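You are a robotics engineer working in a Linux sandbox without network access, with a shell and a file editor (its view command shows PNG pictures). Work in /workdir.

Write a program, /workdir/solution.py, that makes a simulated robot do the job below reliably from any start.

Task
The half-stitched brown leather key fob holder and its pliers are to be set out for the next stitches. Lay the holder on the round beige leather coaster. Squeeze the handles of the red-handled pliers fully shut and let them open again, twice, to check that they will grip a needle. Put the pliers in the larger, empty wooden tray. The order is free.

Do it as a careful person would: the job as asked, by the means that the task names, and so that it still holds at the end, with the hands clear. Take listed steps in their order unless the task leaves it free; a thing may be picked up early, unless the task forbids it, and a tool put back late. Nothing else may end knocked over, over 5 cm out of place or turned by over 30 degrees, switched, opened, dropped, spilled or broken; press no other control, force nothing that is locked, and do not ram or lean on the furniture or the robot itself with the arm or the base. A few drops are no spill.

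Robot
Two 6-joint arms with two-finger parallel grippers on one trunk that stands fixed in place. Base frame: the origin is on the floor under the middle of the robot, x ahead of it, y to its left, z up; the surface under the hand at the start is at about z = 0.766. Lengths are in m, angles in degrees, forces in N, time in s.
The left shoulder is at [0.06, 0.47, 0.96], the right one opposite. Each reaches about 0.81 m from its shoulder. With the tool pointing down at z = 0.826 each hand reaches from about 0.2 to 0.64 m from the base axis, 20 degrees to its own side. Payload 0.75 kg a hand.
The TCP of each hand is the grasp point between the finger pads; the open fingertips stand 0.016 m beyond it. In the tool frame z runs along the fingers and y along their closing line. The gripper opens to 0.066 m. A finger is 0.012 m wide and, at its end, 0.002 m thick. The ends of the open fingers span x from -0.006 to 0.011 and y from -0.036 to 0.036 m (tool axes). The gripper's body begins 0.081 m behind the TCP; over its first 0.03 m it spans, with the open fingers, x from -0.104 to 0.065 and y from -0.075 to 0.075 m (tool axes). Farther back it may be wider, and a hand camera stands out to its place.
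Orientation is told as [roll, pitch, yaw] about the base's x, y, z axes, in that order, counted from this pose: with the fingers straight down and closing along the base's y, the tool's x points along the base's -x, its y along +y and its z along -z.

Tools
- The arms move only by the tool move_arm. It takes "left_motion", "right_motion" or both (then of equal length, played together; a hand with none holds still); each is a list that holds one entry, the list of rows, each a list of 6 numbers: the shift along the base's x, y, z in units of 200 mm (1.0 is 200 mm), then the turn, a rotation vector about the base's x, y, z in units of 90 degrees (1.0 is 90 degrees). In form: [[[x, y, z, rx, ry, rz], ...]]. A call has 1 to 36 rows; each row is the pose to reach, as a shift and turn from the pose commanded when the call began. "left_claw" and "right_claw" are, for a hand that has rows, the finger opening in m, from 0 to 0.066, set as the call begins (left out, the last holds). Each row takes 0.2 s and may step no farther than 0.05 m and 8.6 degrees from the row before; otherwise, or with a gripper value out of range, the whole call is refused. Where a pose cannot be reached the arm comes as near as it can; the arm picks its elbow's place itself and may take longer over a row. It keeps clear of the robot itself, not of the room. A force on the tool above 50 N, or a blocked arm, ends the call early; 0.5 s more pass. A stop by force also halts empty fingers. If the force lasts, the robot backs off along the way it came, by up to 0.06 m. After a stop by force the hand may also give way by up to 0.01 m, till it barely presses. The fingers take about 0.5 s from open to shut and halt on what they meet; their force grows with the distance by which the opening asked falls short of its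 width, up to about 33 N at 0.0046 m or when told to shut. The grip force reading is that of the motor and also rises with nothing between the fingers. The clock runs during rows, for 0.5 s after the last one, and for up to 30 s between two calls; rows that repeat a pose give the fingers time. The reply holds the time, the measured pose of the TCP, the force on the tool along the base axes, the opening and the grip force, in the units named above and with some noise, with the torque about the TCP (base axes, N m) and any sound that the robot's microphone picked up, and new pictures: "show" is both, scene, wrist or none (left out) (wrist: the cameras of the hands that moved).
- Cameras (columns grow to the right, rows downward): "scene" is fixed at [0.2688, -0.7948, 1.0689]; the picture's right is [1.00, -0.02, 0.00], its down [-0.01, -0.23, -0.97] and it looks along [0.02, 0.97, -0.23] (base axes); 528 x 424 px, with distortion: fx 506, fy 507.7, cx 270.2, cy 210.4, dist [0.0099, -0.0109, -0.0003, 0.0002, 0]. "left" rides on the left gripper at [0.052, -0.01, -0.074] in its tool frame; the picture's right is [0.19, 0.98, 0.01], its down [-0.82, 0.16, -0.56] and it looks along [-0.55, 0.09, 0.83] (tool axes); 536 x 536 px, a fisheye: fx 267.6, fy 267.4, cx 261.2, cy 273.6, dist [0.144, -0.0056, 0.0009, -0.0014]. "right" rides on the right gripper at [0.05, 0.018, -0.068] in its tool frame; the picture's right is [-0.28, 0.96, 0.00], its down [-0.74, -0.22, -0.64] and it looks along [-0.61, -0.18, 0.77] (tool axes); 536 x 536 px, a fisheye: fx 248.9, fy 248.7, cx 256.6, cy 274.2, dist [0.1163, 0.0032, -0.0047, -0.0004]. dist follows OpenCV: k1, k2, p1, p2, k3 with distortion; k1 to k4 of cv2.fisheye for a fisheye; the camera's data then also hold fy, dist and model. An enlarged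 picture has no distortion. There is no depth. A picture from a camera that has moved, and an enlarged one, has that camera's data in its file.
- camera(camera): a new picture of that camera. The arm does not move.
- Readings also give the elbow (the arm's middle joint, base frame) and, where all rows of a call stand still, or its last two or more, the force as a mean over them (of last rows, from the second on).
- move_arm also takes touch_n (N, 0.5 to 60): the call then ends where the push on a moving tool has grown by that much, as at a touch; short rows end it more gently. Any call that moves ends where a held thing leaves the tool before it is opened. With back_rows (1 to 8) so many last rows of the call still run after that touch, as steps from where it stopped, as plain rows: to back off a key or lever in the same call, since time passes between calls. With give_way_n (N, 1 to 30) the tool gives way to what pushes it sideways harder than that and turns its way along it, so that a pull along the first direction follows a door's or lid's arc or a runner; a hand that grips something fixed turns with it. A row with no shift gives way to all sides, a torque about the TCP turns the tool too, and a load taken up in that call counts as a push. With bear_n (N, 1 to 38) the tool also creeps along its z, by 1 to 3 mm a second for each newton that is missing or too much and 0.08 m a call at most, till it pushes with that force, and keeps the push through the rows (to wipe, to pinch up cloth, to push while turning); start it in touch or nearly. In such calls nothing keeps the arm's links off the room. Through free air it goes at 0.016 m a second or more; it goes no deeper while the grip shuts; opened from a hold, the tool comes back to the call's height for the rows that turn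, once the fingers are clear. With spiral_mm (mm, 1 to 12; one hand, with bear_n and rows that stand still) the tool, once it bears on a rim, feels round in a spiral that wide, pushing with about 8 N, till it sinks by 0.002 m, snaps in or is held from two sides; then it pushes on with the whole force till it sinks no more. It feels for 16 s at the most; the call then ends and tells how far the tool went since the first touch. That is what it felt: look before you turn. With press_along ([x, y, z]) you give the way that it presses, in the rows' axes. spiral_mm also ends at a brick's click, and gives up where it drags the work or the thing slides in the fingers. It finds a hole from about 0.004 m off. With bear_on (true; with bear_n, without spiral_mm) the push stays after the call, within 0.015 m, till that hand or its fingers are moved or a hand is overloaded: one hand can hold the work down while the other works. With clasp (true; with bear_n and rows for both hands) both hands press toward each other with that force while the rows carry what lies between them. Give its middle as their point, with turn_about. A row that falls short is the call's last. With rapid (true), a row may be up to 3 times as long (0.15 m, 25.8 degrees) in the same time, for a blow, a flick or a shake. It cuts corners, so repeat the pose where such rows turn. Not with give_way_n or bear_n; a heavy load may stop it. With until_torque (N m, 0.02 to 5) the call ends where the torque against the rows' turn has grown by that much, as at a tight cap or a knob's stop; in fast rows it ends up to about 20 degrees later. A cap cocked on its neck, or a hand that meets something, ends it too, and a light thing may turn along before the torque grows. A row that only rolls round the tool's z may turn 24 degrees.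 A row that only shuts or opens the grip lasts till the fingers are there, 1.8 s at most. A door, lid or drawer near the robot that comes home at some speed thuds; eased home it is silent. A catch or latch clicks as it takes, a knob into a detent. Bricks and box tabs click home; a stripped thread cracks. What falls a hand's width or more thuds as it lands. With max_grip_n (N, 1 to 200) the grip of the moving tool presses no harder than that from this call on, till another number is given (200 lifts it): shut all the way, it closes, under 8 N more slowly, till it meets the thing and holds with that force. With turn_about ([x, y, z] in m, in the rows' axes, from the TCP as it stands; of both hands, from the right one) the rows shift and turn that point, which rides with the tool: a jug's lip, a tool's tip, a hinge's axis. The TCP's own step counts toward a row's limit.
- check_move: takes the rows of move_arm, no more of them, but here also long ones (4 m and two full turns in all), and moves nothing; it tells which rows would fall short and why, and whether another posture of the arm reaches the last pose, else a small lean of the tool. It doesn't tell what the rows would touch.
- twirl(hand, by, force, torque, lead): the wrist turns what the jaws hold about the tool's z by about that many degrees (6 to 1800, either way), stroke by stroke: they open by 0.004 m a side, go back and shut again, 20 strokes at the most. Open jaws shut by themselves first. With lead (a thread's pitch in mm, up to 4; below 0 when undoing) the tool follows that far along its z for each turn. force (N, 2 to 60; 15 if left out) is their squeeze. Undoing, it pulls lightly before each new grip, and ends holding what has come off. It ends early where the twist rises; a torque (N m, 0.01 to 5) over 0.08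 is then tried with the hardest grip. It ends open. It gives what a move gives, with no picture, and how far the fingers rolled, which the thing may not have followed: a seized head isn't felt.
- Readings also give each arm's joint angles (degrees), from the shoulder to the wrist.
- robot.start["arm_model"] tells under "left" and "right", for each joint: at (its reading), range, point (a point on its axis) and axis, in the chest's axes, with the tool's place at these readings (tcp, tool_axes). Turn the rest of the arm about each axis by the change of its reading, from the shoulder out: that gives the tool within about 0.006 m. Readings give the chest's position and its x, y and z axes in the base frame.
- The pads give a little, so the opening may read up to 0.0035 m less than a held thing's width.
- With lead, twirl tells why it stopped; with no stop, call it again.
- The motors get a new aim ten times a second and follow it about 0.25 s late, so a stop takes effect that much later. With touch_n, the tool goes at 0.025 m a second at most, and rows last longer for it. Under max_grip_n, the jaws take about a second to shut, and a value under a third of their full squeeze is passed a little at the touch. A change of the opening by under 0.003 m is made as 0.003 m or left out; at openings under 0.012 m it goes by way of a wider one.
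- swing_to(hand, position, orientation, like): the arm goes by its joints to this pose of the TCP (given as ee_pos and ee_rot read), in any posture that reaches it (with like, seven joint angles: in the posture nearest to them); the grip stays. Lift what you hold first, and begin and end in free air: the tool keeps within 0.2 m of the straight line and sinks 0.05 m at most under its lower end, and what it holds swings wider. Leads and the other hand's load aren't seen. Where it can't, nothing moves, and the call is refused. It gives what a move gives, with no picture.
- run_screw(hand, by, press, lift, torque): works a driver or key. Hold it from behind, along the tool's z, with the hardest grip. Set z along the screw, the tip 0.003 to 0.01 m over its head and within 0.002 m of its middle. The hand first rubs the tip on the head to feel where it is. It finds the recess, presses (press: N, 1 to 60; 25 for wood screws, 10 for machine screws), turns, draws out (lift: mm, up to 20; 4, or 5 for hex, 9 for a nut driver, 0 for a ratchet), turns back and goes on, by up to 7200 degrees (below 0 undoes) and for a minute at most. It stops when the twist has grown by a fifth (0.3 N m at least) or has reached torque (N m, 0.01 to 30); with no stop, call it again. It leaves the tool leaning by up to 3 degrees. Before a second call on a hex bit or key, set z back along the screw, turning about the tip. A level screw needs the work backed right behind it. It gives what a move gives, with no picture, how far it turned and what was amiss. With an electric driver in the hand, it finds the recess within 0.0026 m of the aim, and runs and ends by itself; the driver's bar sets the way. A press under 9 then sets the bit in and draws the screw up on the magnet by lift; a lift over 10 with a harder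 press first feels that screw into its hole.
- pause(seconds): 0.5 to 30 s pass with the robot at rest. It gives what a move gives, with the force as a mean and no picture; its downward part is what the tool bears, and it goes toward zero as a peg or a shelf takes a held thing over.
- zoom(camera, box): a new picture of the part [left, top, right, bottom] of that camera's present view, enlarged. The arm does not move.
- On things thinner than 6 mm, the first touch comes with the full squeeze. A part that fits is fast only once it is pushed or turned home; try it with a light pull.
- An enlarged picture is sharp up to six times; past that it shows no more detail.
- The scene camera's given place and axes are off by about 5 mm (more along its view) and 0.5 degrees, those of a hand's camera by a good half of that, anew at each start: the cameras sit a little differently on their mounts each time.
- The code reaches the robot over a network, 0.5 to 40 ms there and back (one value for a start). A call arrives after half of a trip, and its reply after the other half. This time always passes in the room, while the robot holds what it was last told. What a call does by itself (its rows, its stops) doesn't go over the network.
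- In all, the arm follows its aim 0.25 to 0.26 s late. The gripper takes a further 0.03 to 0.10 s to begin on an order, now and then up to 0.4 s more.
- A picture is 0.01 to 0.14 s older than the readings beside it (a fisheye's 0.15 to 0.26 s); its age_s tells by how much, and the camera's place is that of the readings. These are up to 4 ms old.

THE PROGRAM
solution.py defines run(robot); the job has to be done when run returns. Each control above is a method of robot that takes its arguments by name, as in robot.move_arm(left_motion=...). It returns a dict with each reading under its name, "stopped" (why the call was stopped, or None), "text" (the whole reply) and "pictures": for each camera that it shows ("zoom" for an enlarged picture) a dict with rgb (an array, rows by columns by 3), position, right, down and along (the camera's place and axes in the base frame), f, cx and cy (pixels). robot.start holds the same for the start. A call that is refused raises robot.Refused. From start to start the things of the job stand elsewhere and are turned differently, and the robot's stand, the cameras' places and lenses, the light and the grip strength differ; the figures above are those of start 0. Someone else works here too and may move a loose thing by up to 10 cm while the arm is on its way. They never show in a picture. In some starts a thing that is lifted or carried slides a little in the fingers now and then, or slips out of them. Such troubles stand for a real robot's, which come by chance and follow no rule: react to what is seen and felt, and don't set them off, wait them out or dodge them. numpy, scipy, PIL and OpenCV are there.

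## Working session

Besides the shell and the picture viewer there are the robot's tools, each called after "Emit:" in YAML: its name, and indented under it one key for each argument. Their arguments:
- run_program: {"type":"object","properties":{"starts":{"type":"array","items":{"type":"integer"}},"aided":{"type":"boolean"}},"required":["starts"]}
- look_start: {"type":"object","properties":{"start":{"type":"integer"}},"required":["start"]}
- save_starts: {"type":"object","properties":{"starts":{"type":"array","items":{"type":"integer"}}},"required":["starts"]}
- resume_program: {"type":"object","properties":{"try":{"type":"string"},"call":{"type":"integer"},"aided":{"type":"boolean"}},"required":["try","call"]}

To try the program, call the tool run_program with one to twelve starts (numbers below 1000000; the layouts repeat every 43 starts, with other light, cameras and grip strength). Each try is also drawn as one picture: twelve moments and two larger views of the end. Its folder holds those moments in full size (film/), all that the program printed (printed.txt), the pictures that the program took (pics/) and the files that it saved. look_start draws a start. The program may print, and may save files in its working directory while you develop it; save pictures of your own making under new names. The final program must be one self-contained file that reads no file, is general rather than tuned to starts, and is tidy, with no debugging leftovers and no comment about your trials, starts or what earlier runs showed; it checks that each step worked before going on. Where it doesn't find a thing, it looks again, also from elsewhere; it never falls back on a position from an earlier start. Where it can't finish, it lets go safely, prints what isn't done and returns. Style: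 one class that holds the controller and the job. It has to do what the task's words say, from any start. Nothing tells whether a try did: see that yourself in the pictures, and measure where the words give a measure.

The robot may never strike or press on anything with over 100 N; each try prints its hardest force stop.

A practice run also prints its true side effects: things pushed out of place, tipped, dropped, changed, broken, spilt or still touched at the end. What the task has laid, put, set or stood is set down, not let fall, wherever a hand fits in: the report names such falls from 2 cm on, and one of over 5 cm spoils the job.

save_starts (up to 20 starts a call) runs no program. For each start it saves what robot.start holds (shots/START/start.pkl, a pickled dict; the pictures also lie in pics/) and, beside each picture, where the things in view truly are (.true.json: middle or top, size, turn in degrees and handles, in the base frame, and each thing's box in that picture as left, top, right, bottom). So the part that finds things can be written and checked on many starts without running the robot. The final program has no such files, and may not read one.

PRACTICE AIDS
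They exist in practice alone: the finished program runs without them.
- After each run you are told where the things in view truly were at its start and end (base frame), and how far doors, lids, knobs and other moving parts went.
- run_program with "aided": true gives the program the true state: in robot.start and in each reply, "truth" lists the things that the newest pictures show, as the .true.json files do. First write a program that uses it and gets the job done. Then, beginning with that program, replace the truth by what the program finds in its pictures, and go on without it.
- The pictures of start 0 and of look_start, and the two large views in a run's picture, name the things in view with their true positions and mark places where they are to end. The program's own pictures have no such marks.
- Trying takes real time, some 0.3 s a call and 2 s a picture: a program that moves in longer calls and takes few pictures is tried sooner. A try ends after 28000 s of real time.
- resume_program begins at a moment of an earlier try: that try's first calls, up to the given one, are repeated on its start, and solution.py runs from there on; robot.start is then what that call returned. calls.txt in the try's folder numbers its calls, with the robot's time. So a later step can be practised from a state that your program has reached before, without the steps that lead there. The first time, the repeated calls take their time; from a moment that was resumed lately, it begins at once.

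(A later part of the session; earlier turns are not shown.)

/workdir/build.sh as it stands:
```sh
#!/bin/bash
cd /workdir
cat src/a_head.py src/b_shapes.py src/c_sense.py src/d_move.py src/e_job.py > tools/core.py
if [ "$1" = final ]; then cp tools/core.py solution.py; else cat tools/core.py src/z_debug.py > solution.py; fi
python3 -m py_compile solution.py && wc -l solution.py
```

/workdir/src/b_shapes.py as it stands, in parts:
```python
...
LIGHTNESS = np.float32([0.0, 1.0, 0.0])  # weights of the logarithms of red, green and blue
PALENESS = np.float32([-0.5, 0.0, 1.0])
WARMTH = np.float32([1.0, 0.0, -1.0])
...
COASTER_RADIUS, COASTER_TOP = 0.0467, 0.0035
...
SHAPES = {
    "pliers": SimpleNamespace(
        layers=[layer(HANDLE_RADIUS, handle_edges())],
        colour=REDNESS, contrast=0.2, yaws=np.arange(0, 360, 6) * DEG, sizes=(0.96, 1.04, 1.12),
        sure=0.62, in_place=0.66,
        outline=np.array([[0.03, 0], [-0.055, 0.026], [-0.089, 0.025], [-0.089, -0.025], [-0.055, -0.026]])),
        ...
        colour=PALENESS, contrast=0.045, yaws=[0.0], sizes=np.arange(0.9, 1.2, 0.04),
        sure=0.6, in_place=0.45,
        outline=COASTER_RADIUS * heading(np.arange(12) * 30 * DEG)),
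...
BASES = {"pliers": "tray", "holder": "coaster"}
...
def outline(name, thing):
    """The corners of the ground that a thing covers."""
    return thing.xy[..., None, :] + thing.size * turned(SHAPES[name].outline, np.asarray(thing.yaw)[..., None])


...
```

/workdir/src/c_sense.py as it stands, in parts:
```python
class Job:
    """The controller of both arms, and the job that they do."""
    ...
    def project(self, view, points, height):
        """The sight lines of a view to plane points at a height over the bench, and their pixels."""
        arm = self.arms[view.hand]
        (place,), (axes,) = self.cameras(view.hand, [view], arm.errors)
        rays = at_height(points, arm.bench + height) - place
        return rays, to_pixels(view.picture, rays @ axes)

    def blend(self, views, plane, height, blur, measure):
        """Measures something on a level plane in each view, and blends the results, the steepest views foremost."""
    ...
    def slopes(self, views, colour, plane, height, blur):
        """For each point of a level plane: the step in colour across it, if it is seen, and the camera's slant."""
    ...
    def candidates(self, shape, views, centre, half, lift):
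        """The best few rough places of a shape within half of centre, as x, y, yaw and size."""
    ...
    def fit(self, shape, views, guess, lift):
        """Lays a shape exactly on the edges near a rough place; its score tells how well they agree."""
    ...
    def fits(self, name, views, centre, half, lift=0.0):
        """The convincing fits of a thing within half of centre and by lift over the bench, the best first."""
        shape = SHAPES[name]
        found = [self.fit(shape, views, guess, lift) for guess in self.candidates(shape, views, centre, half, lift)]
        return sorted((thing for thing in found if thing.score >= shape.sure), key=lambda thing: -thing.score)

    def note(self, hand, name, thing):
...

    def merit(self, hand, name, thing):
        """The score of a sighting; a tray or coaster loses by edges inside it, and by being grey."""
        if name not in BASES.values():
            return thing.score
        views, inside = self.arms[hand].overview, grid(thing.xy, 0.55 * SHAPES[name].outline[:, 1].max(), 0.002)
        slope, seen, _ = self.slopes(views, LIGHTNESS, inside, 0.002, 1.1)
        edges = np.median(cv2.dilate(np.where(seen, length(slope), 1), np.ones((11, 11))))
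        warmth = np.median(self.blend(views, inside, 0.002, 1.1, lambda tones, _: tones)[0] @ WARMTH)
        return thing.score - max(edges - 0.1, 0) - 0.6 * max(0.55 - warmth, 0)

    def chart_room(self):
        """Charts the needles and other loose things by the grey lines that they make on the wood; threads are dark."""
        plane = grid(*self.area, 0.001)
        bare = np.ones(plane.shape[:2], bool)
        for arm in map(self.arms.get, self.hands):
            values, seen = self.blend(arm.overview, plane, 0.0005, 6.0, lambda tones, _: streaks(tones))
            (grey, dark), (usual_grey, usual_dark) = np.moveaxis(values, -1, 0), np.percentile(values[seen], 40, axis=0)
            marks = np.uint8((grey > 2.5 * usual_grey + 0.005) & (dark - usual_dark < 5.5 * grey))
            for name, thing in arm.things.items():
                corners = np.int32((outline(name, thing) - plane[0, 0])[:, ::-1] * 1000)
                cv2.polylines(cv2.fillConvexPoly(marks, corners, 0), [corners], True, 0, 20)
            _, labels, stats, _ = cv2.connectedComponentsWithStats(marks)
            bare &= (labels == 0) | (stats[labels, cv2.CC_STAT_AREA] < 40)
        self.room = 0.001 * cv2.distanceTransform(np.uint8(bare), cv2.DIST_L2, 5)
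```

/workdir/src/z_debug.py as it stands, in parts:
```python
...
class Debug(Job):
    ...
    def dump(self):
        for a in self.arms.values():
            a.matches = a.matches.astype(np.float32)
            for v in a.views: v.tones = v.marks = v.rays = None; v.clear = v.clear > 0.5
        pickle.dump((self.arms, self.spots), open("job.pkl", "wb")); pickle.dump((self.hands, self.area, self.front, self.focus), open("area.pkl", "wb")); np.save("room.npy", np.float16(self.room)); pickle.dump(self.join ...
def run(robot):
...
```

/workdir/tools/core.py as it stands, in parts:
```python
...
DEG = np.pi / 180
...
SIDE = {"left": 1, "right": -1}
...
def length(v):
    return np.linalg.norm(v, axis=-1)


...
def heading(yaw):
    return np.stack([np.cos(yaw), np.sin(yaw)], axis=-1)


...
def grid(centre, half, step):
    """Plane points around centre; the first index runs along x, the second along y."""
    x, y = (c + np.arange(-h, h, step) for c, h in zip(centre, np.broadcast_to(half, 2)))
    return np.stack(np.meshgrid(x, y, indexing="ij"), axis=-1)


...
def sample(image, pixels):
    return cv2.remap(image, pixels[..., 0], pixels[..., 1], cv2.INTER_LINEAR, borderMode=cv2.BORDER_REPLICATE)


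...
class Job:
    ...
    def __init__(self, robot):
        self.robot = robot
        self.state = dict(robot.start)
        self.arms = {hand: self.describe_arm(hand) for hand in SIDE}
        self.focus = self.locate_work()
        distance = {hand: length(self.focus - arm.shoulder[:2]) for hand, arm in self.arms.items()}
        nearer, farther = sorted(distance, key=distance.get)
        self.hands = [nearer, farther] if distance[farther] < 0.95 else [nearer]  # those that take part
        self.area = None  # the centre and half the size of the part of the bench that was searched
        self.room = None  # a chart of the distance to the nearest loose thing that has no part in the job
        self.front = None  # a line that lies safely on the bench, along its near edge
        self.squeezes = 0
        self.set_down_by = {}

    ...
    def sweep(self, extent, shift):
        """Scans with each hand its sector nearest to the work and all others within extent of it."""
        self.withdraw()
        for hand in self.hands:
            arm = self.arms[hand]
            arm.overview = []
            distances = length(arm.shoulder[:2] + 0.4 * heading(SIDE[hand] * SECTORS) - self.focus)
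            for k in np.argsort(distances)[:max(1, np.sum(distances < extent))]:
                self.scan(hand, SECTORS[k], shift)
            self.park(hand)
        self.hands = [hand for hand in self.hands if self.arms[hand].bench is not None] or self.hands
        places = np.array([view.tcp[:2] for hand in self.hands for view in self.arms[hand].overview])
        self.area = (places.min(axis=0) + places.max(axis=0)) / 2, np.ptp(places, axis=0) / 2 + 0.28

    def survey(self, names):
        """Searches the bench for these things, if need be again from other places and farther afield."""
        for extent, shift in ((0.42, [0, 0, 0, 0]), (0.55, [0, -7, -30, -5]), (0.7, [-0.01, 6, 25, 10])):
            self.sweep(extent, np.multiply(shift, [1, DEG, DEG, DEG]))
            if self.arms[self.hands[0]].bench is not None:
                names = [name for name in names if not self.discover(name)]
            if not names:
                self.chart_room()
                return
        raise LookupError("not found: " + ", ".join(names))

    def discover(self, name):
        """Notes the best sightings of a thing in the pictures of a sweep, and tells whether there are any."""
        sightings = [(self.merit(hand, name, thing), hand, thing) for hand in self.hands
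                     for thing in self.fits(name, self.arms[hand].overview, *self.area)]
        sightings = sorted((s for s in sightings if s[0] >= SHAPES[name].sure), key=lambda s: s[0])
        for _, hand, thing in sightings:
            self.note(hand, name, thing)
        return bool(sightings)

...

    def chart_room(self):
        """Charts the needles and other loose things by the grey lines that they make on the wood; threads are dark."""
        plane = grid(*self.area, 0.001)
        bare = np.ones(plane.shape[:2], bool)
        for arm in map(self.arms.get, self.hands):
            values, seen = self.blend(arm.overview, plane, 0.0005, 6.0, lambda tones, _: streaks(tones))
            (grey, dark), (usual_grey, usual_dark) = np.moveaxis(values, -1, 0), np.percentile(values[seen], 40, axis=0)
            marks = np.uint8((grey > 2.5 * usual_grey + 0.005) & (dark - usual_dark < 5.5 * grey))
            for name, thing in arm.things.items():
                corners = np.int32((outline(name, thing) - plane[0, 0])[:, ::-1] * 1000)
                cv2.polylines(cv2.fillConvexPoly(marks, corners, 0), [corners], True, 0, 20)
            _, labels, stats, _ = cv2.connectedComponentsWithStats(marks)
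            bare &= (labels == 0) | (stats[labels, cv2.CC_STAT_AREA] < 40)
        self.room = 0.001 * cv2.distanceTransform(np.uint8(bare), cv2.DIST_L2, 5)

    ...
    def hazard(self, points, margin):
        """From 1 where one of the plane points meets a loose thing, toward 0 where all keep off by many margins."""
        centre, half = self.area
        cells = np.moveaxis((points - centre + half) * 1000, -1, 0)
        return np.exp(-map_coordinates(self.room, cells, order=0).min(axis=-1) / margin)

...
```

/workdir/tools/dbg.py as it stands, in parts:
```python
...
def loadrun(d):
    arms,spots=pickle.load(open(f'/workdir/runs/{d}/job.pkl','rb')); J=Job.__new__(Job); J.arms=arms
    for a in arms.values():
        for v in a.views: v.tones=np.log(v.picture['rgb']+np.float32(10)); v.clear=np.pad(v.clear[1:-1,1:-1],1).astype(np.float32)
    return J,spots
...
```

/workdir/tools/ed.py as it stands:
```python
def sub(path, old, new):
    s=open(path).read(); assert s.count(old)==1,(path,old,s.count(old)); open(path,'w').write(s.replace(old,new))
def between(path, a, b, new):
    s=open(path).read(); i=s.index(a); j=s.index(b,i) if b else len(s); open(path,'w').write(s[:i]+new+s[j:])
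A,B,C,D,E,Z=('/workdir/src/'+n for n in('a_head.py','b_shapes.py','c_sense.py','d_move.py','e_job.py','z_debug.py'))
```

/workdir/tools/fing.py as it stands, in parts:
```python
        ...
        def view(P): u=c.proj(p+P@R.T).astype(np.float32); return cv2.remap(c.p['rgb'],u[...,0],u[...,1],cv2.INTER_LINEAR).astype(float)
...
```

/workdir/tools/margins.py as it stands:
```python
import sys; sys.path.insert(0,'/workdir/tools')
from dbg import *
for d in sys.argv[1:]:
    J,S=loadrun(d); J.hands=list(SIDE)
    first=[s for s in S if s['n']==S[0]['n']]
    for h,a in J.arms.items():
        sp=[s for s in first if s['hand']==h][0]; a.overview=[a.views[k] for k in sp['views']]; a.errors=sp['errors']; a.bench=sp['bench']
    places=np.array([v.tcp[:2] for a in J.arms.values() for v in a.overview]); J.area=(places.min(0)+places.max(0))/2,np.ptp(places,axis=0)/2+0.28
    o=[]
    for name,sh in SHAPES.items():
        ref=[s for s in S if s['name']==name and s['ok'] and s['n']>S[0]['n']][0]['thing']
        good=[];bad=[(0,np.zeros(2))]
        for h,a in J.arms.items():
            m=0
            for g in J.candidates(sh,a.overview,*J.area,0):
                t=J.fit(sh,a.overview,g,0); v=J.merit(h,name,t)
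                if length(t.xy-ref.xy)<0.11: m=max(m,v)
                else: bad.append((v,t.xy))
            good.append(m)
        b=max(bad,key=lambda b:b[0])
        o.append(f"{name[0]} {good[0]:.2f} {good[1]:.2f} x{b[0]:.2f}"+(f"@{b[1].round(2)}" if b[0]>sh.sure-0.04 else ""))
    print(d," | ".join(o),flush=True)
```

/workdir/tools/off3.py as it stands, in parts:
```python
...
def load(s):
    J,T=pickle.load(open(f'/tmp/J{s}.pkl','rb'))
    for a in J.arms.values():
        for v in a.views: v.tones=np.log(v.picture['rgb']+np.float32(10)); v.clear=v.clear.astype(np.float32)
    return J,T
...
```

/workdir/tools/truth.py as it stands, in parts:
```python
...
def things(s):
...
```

View /workdir/view/a.png

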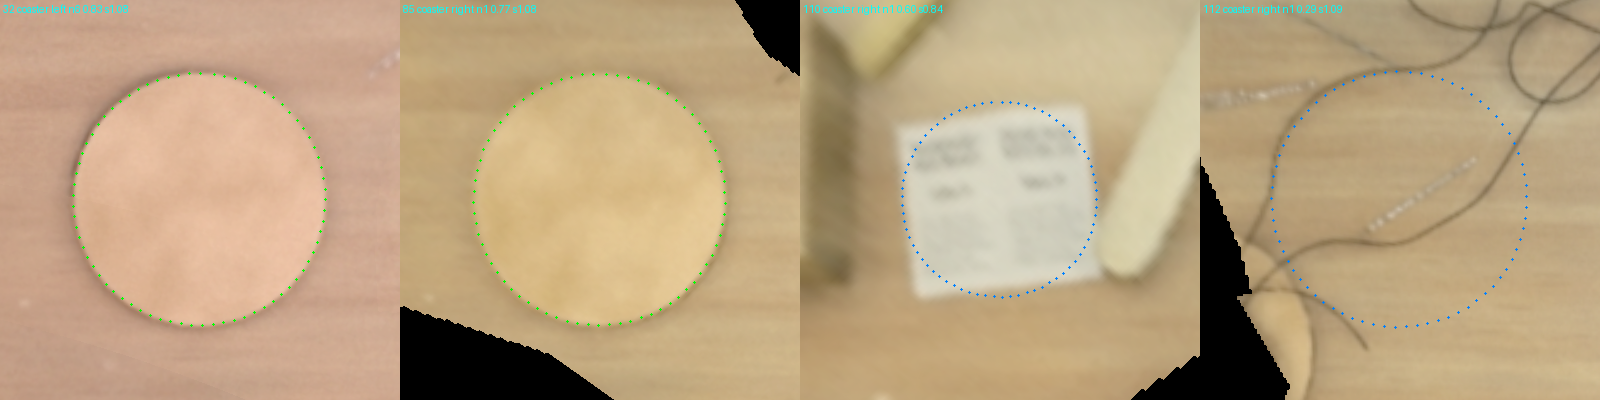

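```bash
cd /workdir && cat > tools/coasters.py <<'EOF'
import sys,glob,copy; sys.path.insert(0,'/workdir/tools')
from dbg import *
out=[]
for f in sorted(glob.glob('runs/0*/job.pkl')):
    d=f.split('/')[1]
    if d<'009': continue
    J,S=loadrun(d)
    C=[s for s in S if s['name']=='coaster' and len(s['views'])==1]
    if not C or not C[0]['ok']: continue
    ref=C[0]['thing']
    for sp in C[:1]+C[1:][-1:] if d!='026_start55' else C[:4]:
        a=J.arms[sp['hand']]; a.errors=sp['errors']; a.bench=sp['bench']; t=sp['thing'] if sp['ok'] else ref; v=a.views[sp['views'][0]]
        b=copy.copy(a); b.views=[]; b.overview=[]; b.matches=None; b.edges=None
        ang=np.arange(0,360,3)*DEG; D=[]
        ring=lambda r:J.project(v,(t.xy+(COASTER_RADIUS*t.size+r)*heading(ang))[None],COASTER_TOP)[1]
        ok=(sample(v.clear,ring(-0.004))[0]>0.9)&(sample(v.clear,ring(0.004))[0]>0.9)
        diff=(sample(v.tones,ring(-0.003))-sample(v.tones,ring(0.003)))[0][ok]
        out.append(dict(run=d,n=sp['n'],arm=b,view=v,thing=t,diff=diff,first=sp is C[0]))
pickle.dump(out,open('/tmp/coasters.pkl','wb'))
X=[(np.median(o['diff']@PALENESS),o['run'],o['first'],np.median(o['diff'],0).round(2),o['diff'].std(0).round(2)) for o in out]
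for x in sorted(X,key=lambda x:x[0])[:12]: print(*x)
print()
for x in sorted(X,key=lambda x:x[3][1])[:8]: print(*x)
EOF
OMP_NUM_THREADS=1 python3 tools/coasters.py
```

```text
0.051436543 026_start55 False [0.12 0.12 0.11] [0.09 0.11 0.14]
0.053883076 026_start55 False [0.13 0.14 0.12] [0.12 0.13 0.14]
0.0931021 026_start55 False [0.16 0.16 0.17] [0.09 0.1  0.11]
0.09553838 026_start68 False [0.23 0.26 0.2 ] [0.1  0.11 0.13]
0.1230768 026_start55 True [0.22 0.23 0.23] [0.04 0.05 0.07]
0.14195752 026_start68 True [0.28 0.32 0.28] [0.05 0.07 0.07]
0.15708995 020_start49 False [0.08 0.16 0.2 ] [0.1  0.12 0.14]
0.1577388 009_start8 False [0.17 0.15 0.24] [0.12 0.12 0.13]
0.16155338 026_start71 False [0.15 0.15 0.22] [0.09 0.11 0.11]
0.17122173 019_start57 True [0.08 0.19 0.22] [0.06 0.08 0.09]
0.17467201 025_start25 False [0.26 0.25 0.3 ] [0.09 0.11 0.12]
0.17563462 019_start57 False [0.06 0.17 0.22] [0.08 0.09 0.1 ]

0.33333373 009_start6 False [0.07 0.12 0.37] [0.08 0.08 0.09]
0.051436543 026_start55 False [0.12 0.12 0.11] [0.09 0.11 0.14]
0.41698837 026_start53 False [0.21 0.14 0.52] [0.1  0.1  0.13]
0.053883076 026_start55 False [0.13 0.14 0.12] [0.12 0.13 0.14]
0.1577388 009_start8 False [0.17 0.15 0.24] [0.12 0.12 0.13]
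0.16155338 026_start71 False [0.15 0.15 0.22] [0.09 0.11 0.11]
0.15708995 020_start49 False [0.08 0.16 0.2 ] [0.1  0.12 0.14]
0.0931021 026_start55 False [0.16 0.16 0.17] [0.09 0.1  0.11]
```

```bash
cd /workdir && cat > /tmp/t.py <<'EOF'
import sys,glob,copy; sys.path.insert(0,'/workdir/tools')
from dbg import *
O=pickle.load(open('/tmp/coasters.pkl','rb')); J=Job.__new__(Job); sh=SHAPES['coaster']
sets=[((-0.5,0,1),0.045),((-0.25,0,1),0.045),((0,0,1),0.045),((0,0,1),0.07),((0,0.5,0.5),0.045),((-0.3,0.5,0.6),0.045)][int(sys.argv[1])::2]
for col,con in sets:
    sh.colour=np.float32(col); sh.contrast=con; bare=[];cov=[];false=[];off=[]
    rng=np.random.default_rng(0)
    for o in O:
        v=o['view']; J.arms={v.hand:o['arm']}; t=o['thing']
        f=J.fit(sh,[v],np.r_[t.xy,0,t.size],0); (bare if o['first'] else cov).append(f.support/max(f.seen,0.3))
        F=[J.fit(sh,[v],g,0) for g in J.candidates(sh,[v],t.xy,0.14,0)]
        false.append(max([x.score for x in F if length(x.xy-t.xy)>0.015 and abs(x.size/t.size-1)<0.15]+[0]))
        for k in range(2):
            g=np.r_[t.xy+rng.uniform(0.025,0.1)*heading(rng.uniform(0,7)),0,t.size]; x=J.fit(sh,[v],g,0)
            if length(x.xy-g[:2])<0.01: off.append(x.support/max(x.seen,0.3))
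    r=lambda a:np.round(a,2)
    print(col,con,"bare",r(np.sort(bare)[:3]),"covered",r(np.sort(cov)[:6]),"false",r(np.sort(false)[-3:]),"off",r(np.sort(off)[-3:]),flush=True)
EOF
OMP_NUM_THREADS=1 python3 /tmp/t.py 0 & OMP_NUM_THREADS=1 python3 /tmp/t.py 1; wait
```

```text
(-0.25, 0, 1) 0.045 bare [0.87 0.88 0.89] covered [0.41 0.52 0.53 0.63 0.68 0.7 ] false [0.45 0.48 0.49] off [0.2  0.23 0.38]
(-0.5, 0, 1) 0.045 bare [0.77 0.86 0.86] covered [0.32 0.44 0.45 0.59 0.63 0.64] false [0.44 0.45 0.46] off [0.19 0.2  0.22]
(0, 0, 1) 0.045 bare [0.9  0.91 0.91] covered [0.46 0.59 0.59 0.61 0.66 0.69] false [0.48 0.5  0.51] off [0.23 0.25 0.45]
(0, 0, 1) 0.07 bare [0.82 0.83 0.83] covered [0.4  0.5  0.52 0.56 0.58 0.63] false [0.44 0.45 0.45] off [0.18 0.2  0.39]
(0, 0.5, 0.5) 0.045 bare [0.88 0.9  0.92] covered [0.49 0.61 0.61 0.62 0.63 0.63] false [0.46 0.48 0.49] off [0.24 0.25 0.46]
(-0.3, 0.5, 0.6) 0.045 bare [0.87 0.88 0.89] covered [0.44 0.55 0.56 0.63 0.64 0.65] false [0.44 0.45 0.47] off [0.21 0.23 0.44]
```

```bash
cd /workdir && python3 - <<'EOF'
import sys; sys.path.insert(0,"tools")
from ed import *
sub(B,"PALENESS = np.float32([-0.5, 0.0, 1.0])","PALENESS = np.float32([0.0, 0.3, 0.7])")
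sub(B,"sure=0.6, in_place=0.45","sure=0.6, in_place=0.4")
sub(C,'''        shape = SHAPES[name]
        found = [self.fit(shape, views, guess, lift) for guess in self.candidates(shape, views, centre, half, lift)]
        return sorted((thing for thing in found if thing.score >= shape.sure), key=lambda thing: -thing.score)
''','''        shape, known = SHAPES[name], self.arms[views[0].hand].things.get(name)
        found = [self.fit(shape, views, guess, lift) for guess in self.candidates(shape, views, centre, half, lift)]
        found = [thing for thing in found if thing.score >= shape.sure and abs(thing.size - (known or thing).size) < 0.16]
        return sorted(found, key=lambda thing: -thing.score)
''')
sub("/workdir/tools/margins.py","J.hands=list(SIDE)","J.hands=[h for h in SIDE if J.arms[h].views]; J.arms={h:J.arms[h] for h in J.hands}")
sub("/workdir/tools/margins.py","and s['n']>S[0]['n']]","and len(s['views'])==1]")
sub("/workdir/tools/margins.py","    for name,sh in SHAPES.items():\n","    for name,sh in SHAPES.items():\n        if name not in __import__('os').environ.get('ONLY',name): continue\n")
EOF
./build.sh; for s in 68 71 53; do grep -m8 " see " runs/026_start$s/log.txt | cut -c1-140; done
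L=($(ls -d runs/009_* runs/010_* runs/019_* runs/020_* runs/021_* runs/026_* | sed 's/runs\///')); n=$(( ${#L[@]} / 2 ))
export ONLY=coaster; OMP_NUM_THREADS=1 timeout 560 python3 tools/margins.py ${L[@]:0:$n} > /tmp/m1.txt 2>&1 &
OMP_NUM_THREADS=1 timeout 560 python3 tools/margins.py ${L[@]:$n} > /tmp/m2.txt 2>&1; wait; cat /tmp/m1.txt /tmp/m2.txt | sed 's/_start/:/' | tr '\n' ';'
```

```text
1342 solution.py
[55 t115] see pliers left 24 xy [204.6 721.2] yaw 172.9 size 0.978 lift 0.0 score 0.75/0.75 seen 1.00 [0.44, 0.4, 0.39]
[55 t115] see holder left 24 xy [216.1 990.1] yaw 116.0 size 0.975 lift 0.0 score 0.61/0.61 seen 1.00 [0.39, 0.28, 0.0]
[55 t115] see coaster left 24 xy [ 646.2 1049.1] yaw 2.0 size 0.828 lift 0.0 score 0.90/0.90 seen 1.00 [0.88, 0.36, 0.0]
[55 t115] see tray left 24 xy [445.9 716.8] yaw 35.4 size 0.973 lift 0.0 score 0.90/0.90 seen 1.00 [0.58, 0.56, 0.45]
[42 t82] see pliers right 18 xy [ 253.1 -446. ] yaw -167.0 size 0.957 lift 0.0 score 0.85/0.85 seen 1.00 [0.51, 0.0, 0.0]
[42 t82] see holder right 18 xy [ 544.5 -496.2] yaw 29.1 size 0.954 lift 0.0 score 0.64/0.64 seen 1.00 [0.38, 0.37, 0.36]
[42 t82] see coaster right 18 xy [ 366.8 -333.3] yaw -2.1 size 0.959 lift 0.0 score 0.91/0.91 seen 1.00 [0.83, 0.46, 0.44]
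[42 t82] see tray right 18 xy [ 265.  -802.8] yaw 175.1 size 0.953 lift 0.0 score 0.86/0.86 seen 1.00 [0.67, 0.61, 0.49]
[123 t247] see tray right 1 xy [ 263.6 -804.1] yaw 174.1 size 0.913 lift 0.0 score 0.90/0.90 seen 0.88 [0.51, 0.51, 0.37]
[44 t81] see pliers right 12 xy [ 360.8 -143.5] yaw -95.8 size 1.099 lift 0.0 score 0.89/0.89 seen 1.00 [0.54, 0.48, 0.48]
[44 t81] see pliers left 6 xy [ 369.5 -143.6] yaw -95.7 size 1.100 lift 0.0 score 0.90/0.90 seen 1.00 [0.54, 0.49, 0.48]
[44 t81] see holder right 12 xy [ 641.2 -107.2] yaw 34.8 size 1.095 lift 0.0 score 0.77/0.77 seen 1.00 [0.44, 0.43, 0.0]
[44 t81] see holder left 6 xy [ 649.7 -108.7] yaw 35.8 size 1.071 lift 0.0 score 0.60/0.60 seen 1.00 [0.36, 0.3, 0.28]
[44 t81] see coaster right 12 xy [399.   66.3] yaw -0.1 size 1.099 lift 0.0 score 0.97/0.97 seen 1.00 [0.78, 0.63, 0.51]
[44 t81] see coaster left 6 xy [407.6  66.7] yaw -0.7 size 1.103 lift 0.0 score 0.98/0.98 seen 1.00 [0.6, 0.35, 0.34]
[44 t81] see tray right 12 xy [ 420.8 -380.4] yaw 93.1 size 0.999 lift 0.0 score 0.88/0.88 seen 1.00 [0.7, 0.67, 0.54]
[44 t81] see tray left 6 xy [136.9 472.9] yaw 90.4 size 0.995 lift 0.0 score 0.60/0.69 seen 0.61 [0.43, 0.42, 0.41]
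009:0 c 0.91 0.00 x0.54;009:2 c 0.89 0.94 x0.44;009:4 c 0.91 0.93 x0.62@[ 0.42 -0.59];009:5 c 0.88 0.00 x0.57@[0.41 0.6 ];009:6 c 0.88 0.82 x0.46;009:8 c 0.85 0.86 x0.40;010:12 c 0.93 0.97 x0.44;010:13 c 0.98 0.98 x0.45;010:15 c 0.98 0.00 x0.37;010:16 c 0.93 0.98 x0.47;010:17 c 0.95 0.97 x0.32;010:18 c 0.92 0.92 x0.42;010:19 c 0.93 0.97 x0.44;010:9 c 0.91 0.97 x0.35;019:16 c 0.93 0.97 x0.47;019:43 c 0.94 0.00 x0.58@[0.39 0.58];019:44 c 0.97 0.00 x0.42;019:45 c 0.89 0.95 x0.68@[ 0.62 -0.42];019:57 c 0.91 0.83 x0.42;019:62 c 0.93 0.98 x0.42;020:19 c 0.93 0.97 x0.41;020:44 c 0.97 0.00 x0.42;020:49 c 0.94 0.90 x0.47;020:51 c 0.98 0.94 x0.41;020:58 c 0.96 0.00 x0.42;020:88 c 0.93 0.93 x0.42;021:10 c 0.98 0.97 x0.42;021:12 c 0.93 0.97 x0.44;021:18 c 0.93 0.92 x0.43;026:47 c 0.96 0.94 x0.82@[ 0.42 -0.66];026:53 c 0.98 0.92 x0.38;026:55 c 0.92 0.90 x0.42;Traceback (most recent call last):;  File "/workdir/tools/margins.py", line 22, in <module>;    o.append(f"{name[0]} {good[0]:.2f} {good[1]:.2f} x{b[0]:.2f}"+(f"@{b[1].round(2)}" if b[0]>sh.sure-0.04 else ""));                                        ~~~~^^^;IndexError: list index out of range;
```

```bash
cd /workdir && python3 - <<'EOF'
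import sys; sys.path.insert(0,"tools")
from ed import *
between(C, "    def merit(", "    def chart_room(", '''    def merit(self, hand, name, thing):
        """The score of a sighting; a tray or coaster has to show in several views, and be neither patterned nor grey."""
        shape, views = SHAPES[name], self.arms[hand].overview
        if name not in BASES.values():
            return thing.score
        scores = [self.fit(shape, views[k::2], np.r_[thing.xy, thing.yaw, thing.size], 0.0).score for k in (0, 1)]
        inside = grid(thing.xy, 0.55 * shape.outline[:, 1].max(), 0.002)
        slope, seen, _ = self.slopes(views, LIGHTNESS, inside, 0.002, 1.1)
        edges = np.median(cv2.dilate(np.where(seen, length(slope), 1), np.ones((11, 11))))
        warmth = np.median(self.blend(views, inside, 0.002, 1.1, lambda tones, _: tones)[0] @ WARMTH)
        return np.mean(scores) - max(edges - 0.1, 0) - 0.6 * max(0.55 - warmth, 0)

''')
sub("/workdir/tools/margins.py","{good[0]:.2f} {good[1]:.2f}","{max(good):.2f}")
EOF
./build.sh
L=($(ls -d runs/009_* runs/010_* runs/019_* runs/020_* runs/021_* runs/02[56]_* | sed 's/runs\///')); n=$(( ${#L[@]} * 4 / 7 ))
export ONLY=coaster,tray; OMP_NUM_THREADS=1 timeout 570 python3 tools/margins.py ${L[@]:0:$n} > /tmp/m1.txt 2>&1 &
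OMP_NUM_THREADS=1 timeout 570 python3 tools/margins.py ${L[@]:$n} > /tmp/m2.txt 2>&1; wait; cat /tmp/m1.txt /tmp/m2.txt | sed 's/_start/:/' | tr '\n' ';'
```

```text
1344 solution.py
009:0 c 0.91 x0.48 | t 0.92 x0.07;009:2 c 0.94 x0.48 | t 0.86 x0.13;009:4 c 0.91 x0.42 | t 0.93 x0.00;009:5 c 0.88 x0.48 | t 0.90 x0.09;009:6 c 0.88 x0.33 | t 0.90 x0.00;009:8 c 0.77 x0.49 | t 0.83 x0.43;010:12 c 0.93 x0.46 | t 0.88 x0.29;010:13 c 0.98 x0.43 | t 0.92 x0.55;010:15 c 0.98 x0.34 | t 0.90 x0.31;010:16 c 0.93 x0.44 | t 0.88 x0.29;010:17 c 0.97 x0.21 | t 0.89 x0.45;010:18 c 0.92 x0.40 | t 0.87 x0.00;010:19 c 0.94 x0.29 | t 0.85 x0.10;010:9 c 0.90 x0.24 | t 0.76 x0.00;019:16 c 0.93 x0.44 | t 0.87 x0.30;019:43 c 0.94 x0.51 | t 0.93 x0.46;019:44 c 0.96 x0.43 | t 0.85 x0.27;019:45 c 0.88 x0.44 | t 0.89 x0.11;020:44 c 0.97 x0.42 | t 0.85 x0.26;020:49 c 0.94 x0.37 | t 0.89 x0.11;020:51 c 0.98 x0.43 | t 0.91 x0.00;020:58 c 0.96 x0.29 | t 0.88 x0.02;020:88 c 0.93 x0.48 | t 0.88 x0.21;021:10 c 0.98 x0.43 | t 0.86 x0.41;021:12 c 0.93 x0.46 | t 0.89 x0.26;021:18 c 0.92 x0.34 | t 0.87 x0.00;025:25 c 0.91 x0.24 | t 0.87 x0.34;025:28 c 0.98 x0.11 | t 0.65 x0.36;026:47 c 0.96 x0.46 | t 0.91 x0.06;026:53 c 0.98 x0.38 | t 0.86 x0.39;026:55 c 0.91 x0.33 | t 0.89 x0.43;026:68 c 0.95 x0.25 | t 0.89 x0.00;026:69 c 0.86 x0.36 | t 0.88 x0.00;026:71 c 0.96 x0.23 | t 0.82 x0.60@[ 0.53 -0.98];
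```

```bash
cd /workdir && python3 - <<'EOF'
import sys; sys.path.insert(0,"tools")
from ed import *
sub(C,'''        places = np.array([view.tcp[:2] for hand in self.hands for view in self.arms[hand].overview])
        self.area = (places.min(axis=0) + places.max(axis=0)) / 2, np.ptp(places, axis=0) / 2 + 0.28
''','')
sub(C,'''        self.area = None  # the centre and half the size of the part of the bench that was searched
        self.room = None  # a chart of the distance to the nearest loose thing that has no part in the job
''','''        self.room = None  # for each mm around the focus, the distance to loose things that have no part in the job
''')
sub(C,"if not self.discover(name)]","if not self.discover(name, extent + 0.15)]")
sub(C,"self.chart_room()\n","self.chart_room(extent + 0.15)\n")
sub(C,'''    def discover(self, name):
        """Notes the best sightings of a thing in the pictures of a sweep, and tells whether there are any."""''','''    def discover(self, name, half):
        """Notes the sweep's best sightings of a thing within half of the focus, and tells whether there are any."""''')
sub(C,"overview, *self.area)]","overview, self.focus, half)]")
sub(C,"def chart_room(self):","def chart_room(self, half):")
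sub(C,"grid(*self.area, 0.001)","grid(self.focus, half, 0.001)")
sub(E,'''        centre, half = self.area
        cells = np.moveaxis((points - centre + half) * 1000, -1, 0)
''','''        cells = np.moveaxis((points - self.focus) * 1000 + len(self.room) / 2, -1, 0)
''')
sub(Z,"self.hands, self.area, self.front","self.hands, None, self.front")
sub(C,'''        found = [thing for thing in found if thing.score >= shape.sure and abs(thing.size - (known or thing).size) < 0.16]
        return sorted(found, key=lambda thing: -thing.score)
''','''        found = [thing for thing in found if not known or abs(thing.size - known.size) < 0.16]
        return sorted((thing for thing in found if thing.score >= shape.sure), key=lambda thing: -thing.score)
''')
sub(C,"a tray or coaster has to show in several views, and be neither patterned nor grey.","a tray or coaster must show in several views, and be neither patterned nor grey.")
EOF
./build.sh; awk 'length>120{print FILENAME": "FNR}' tools/core.py
```

```text
1340 solution.py
```

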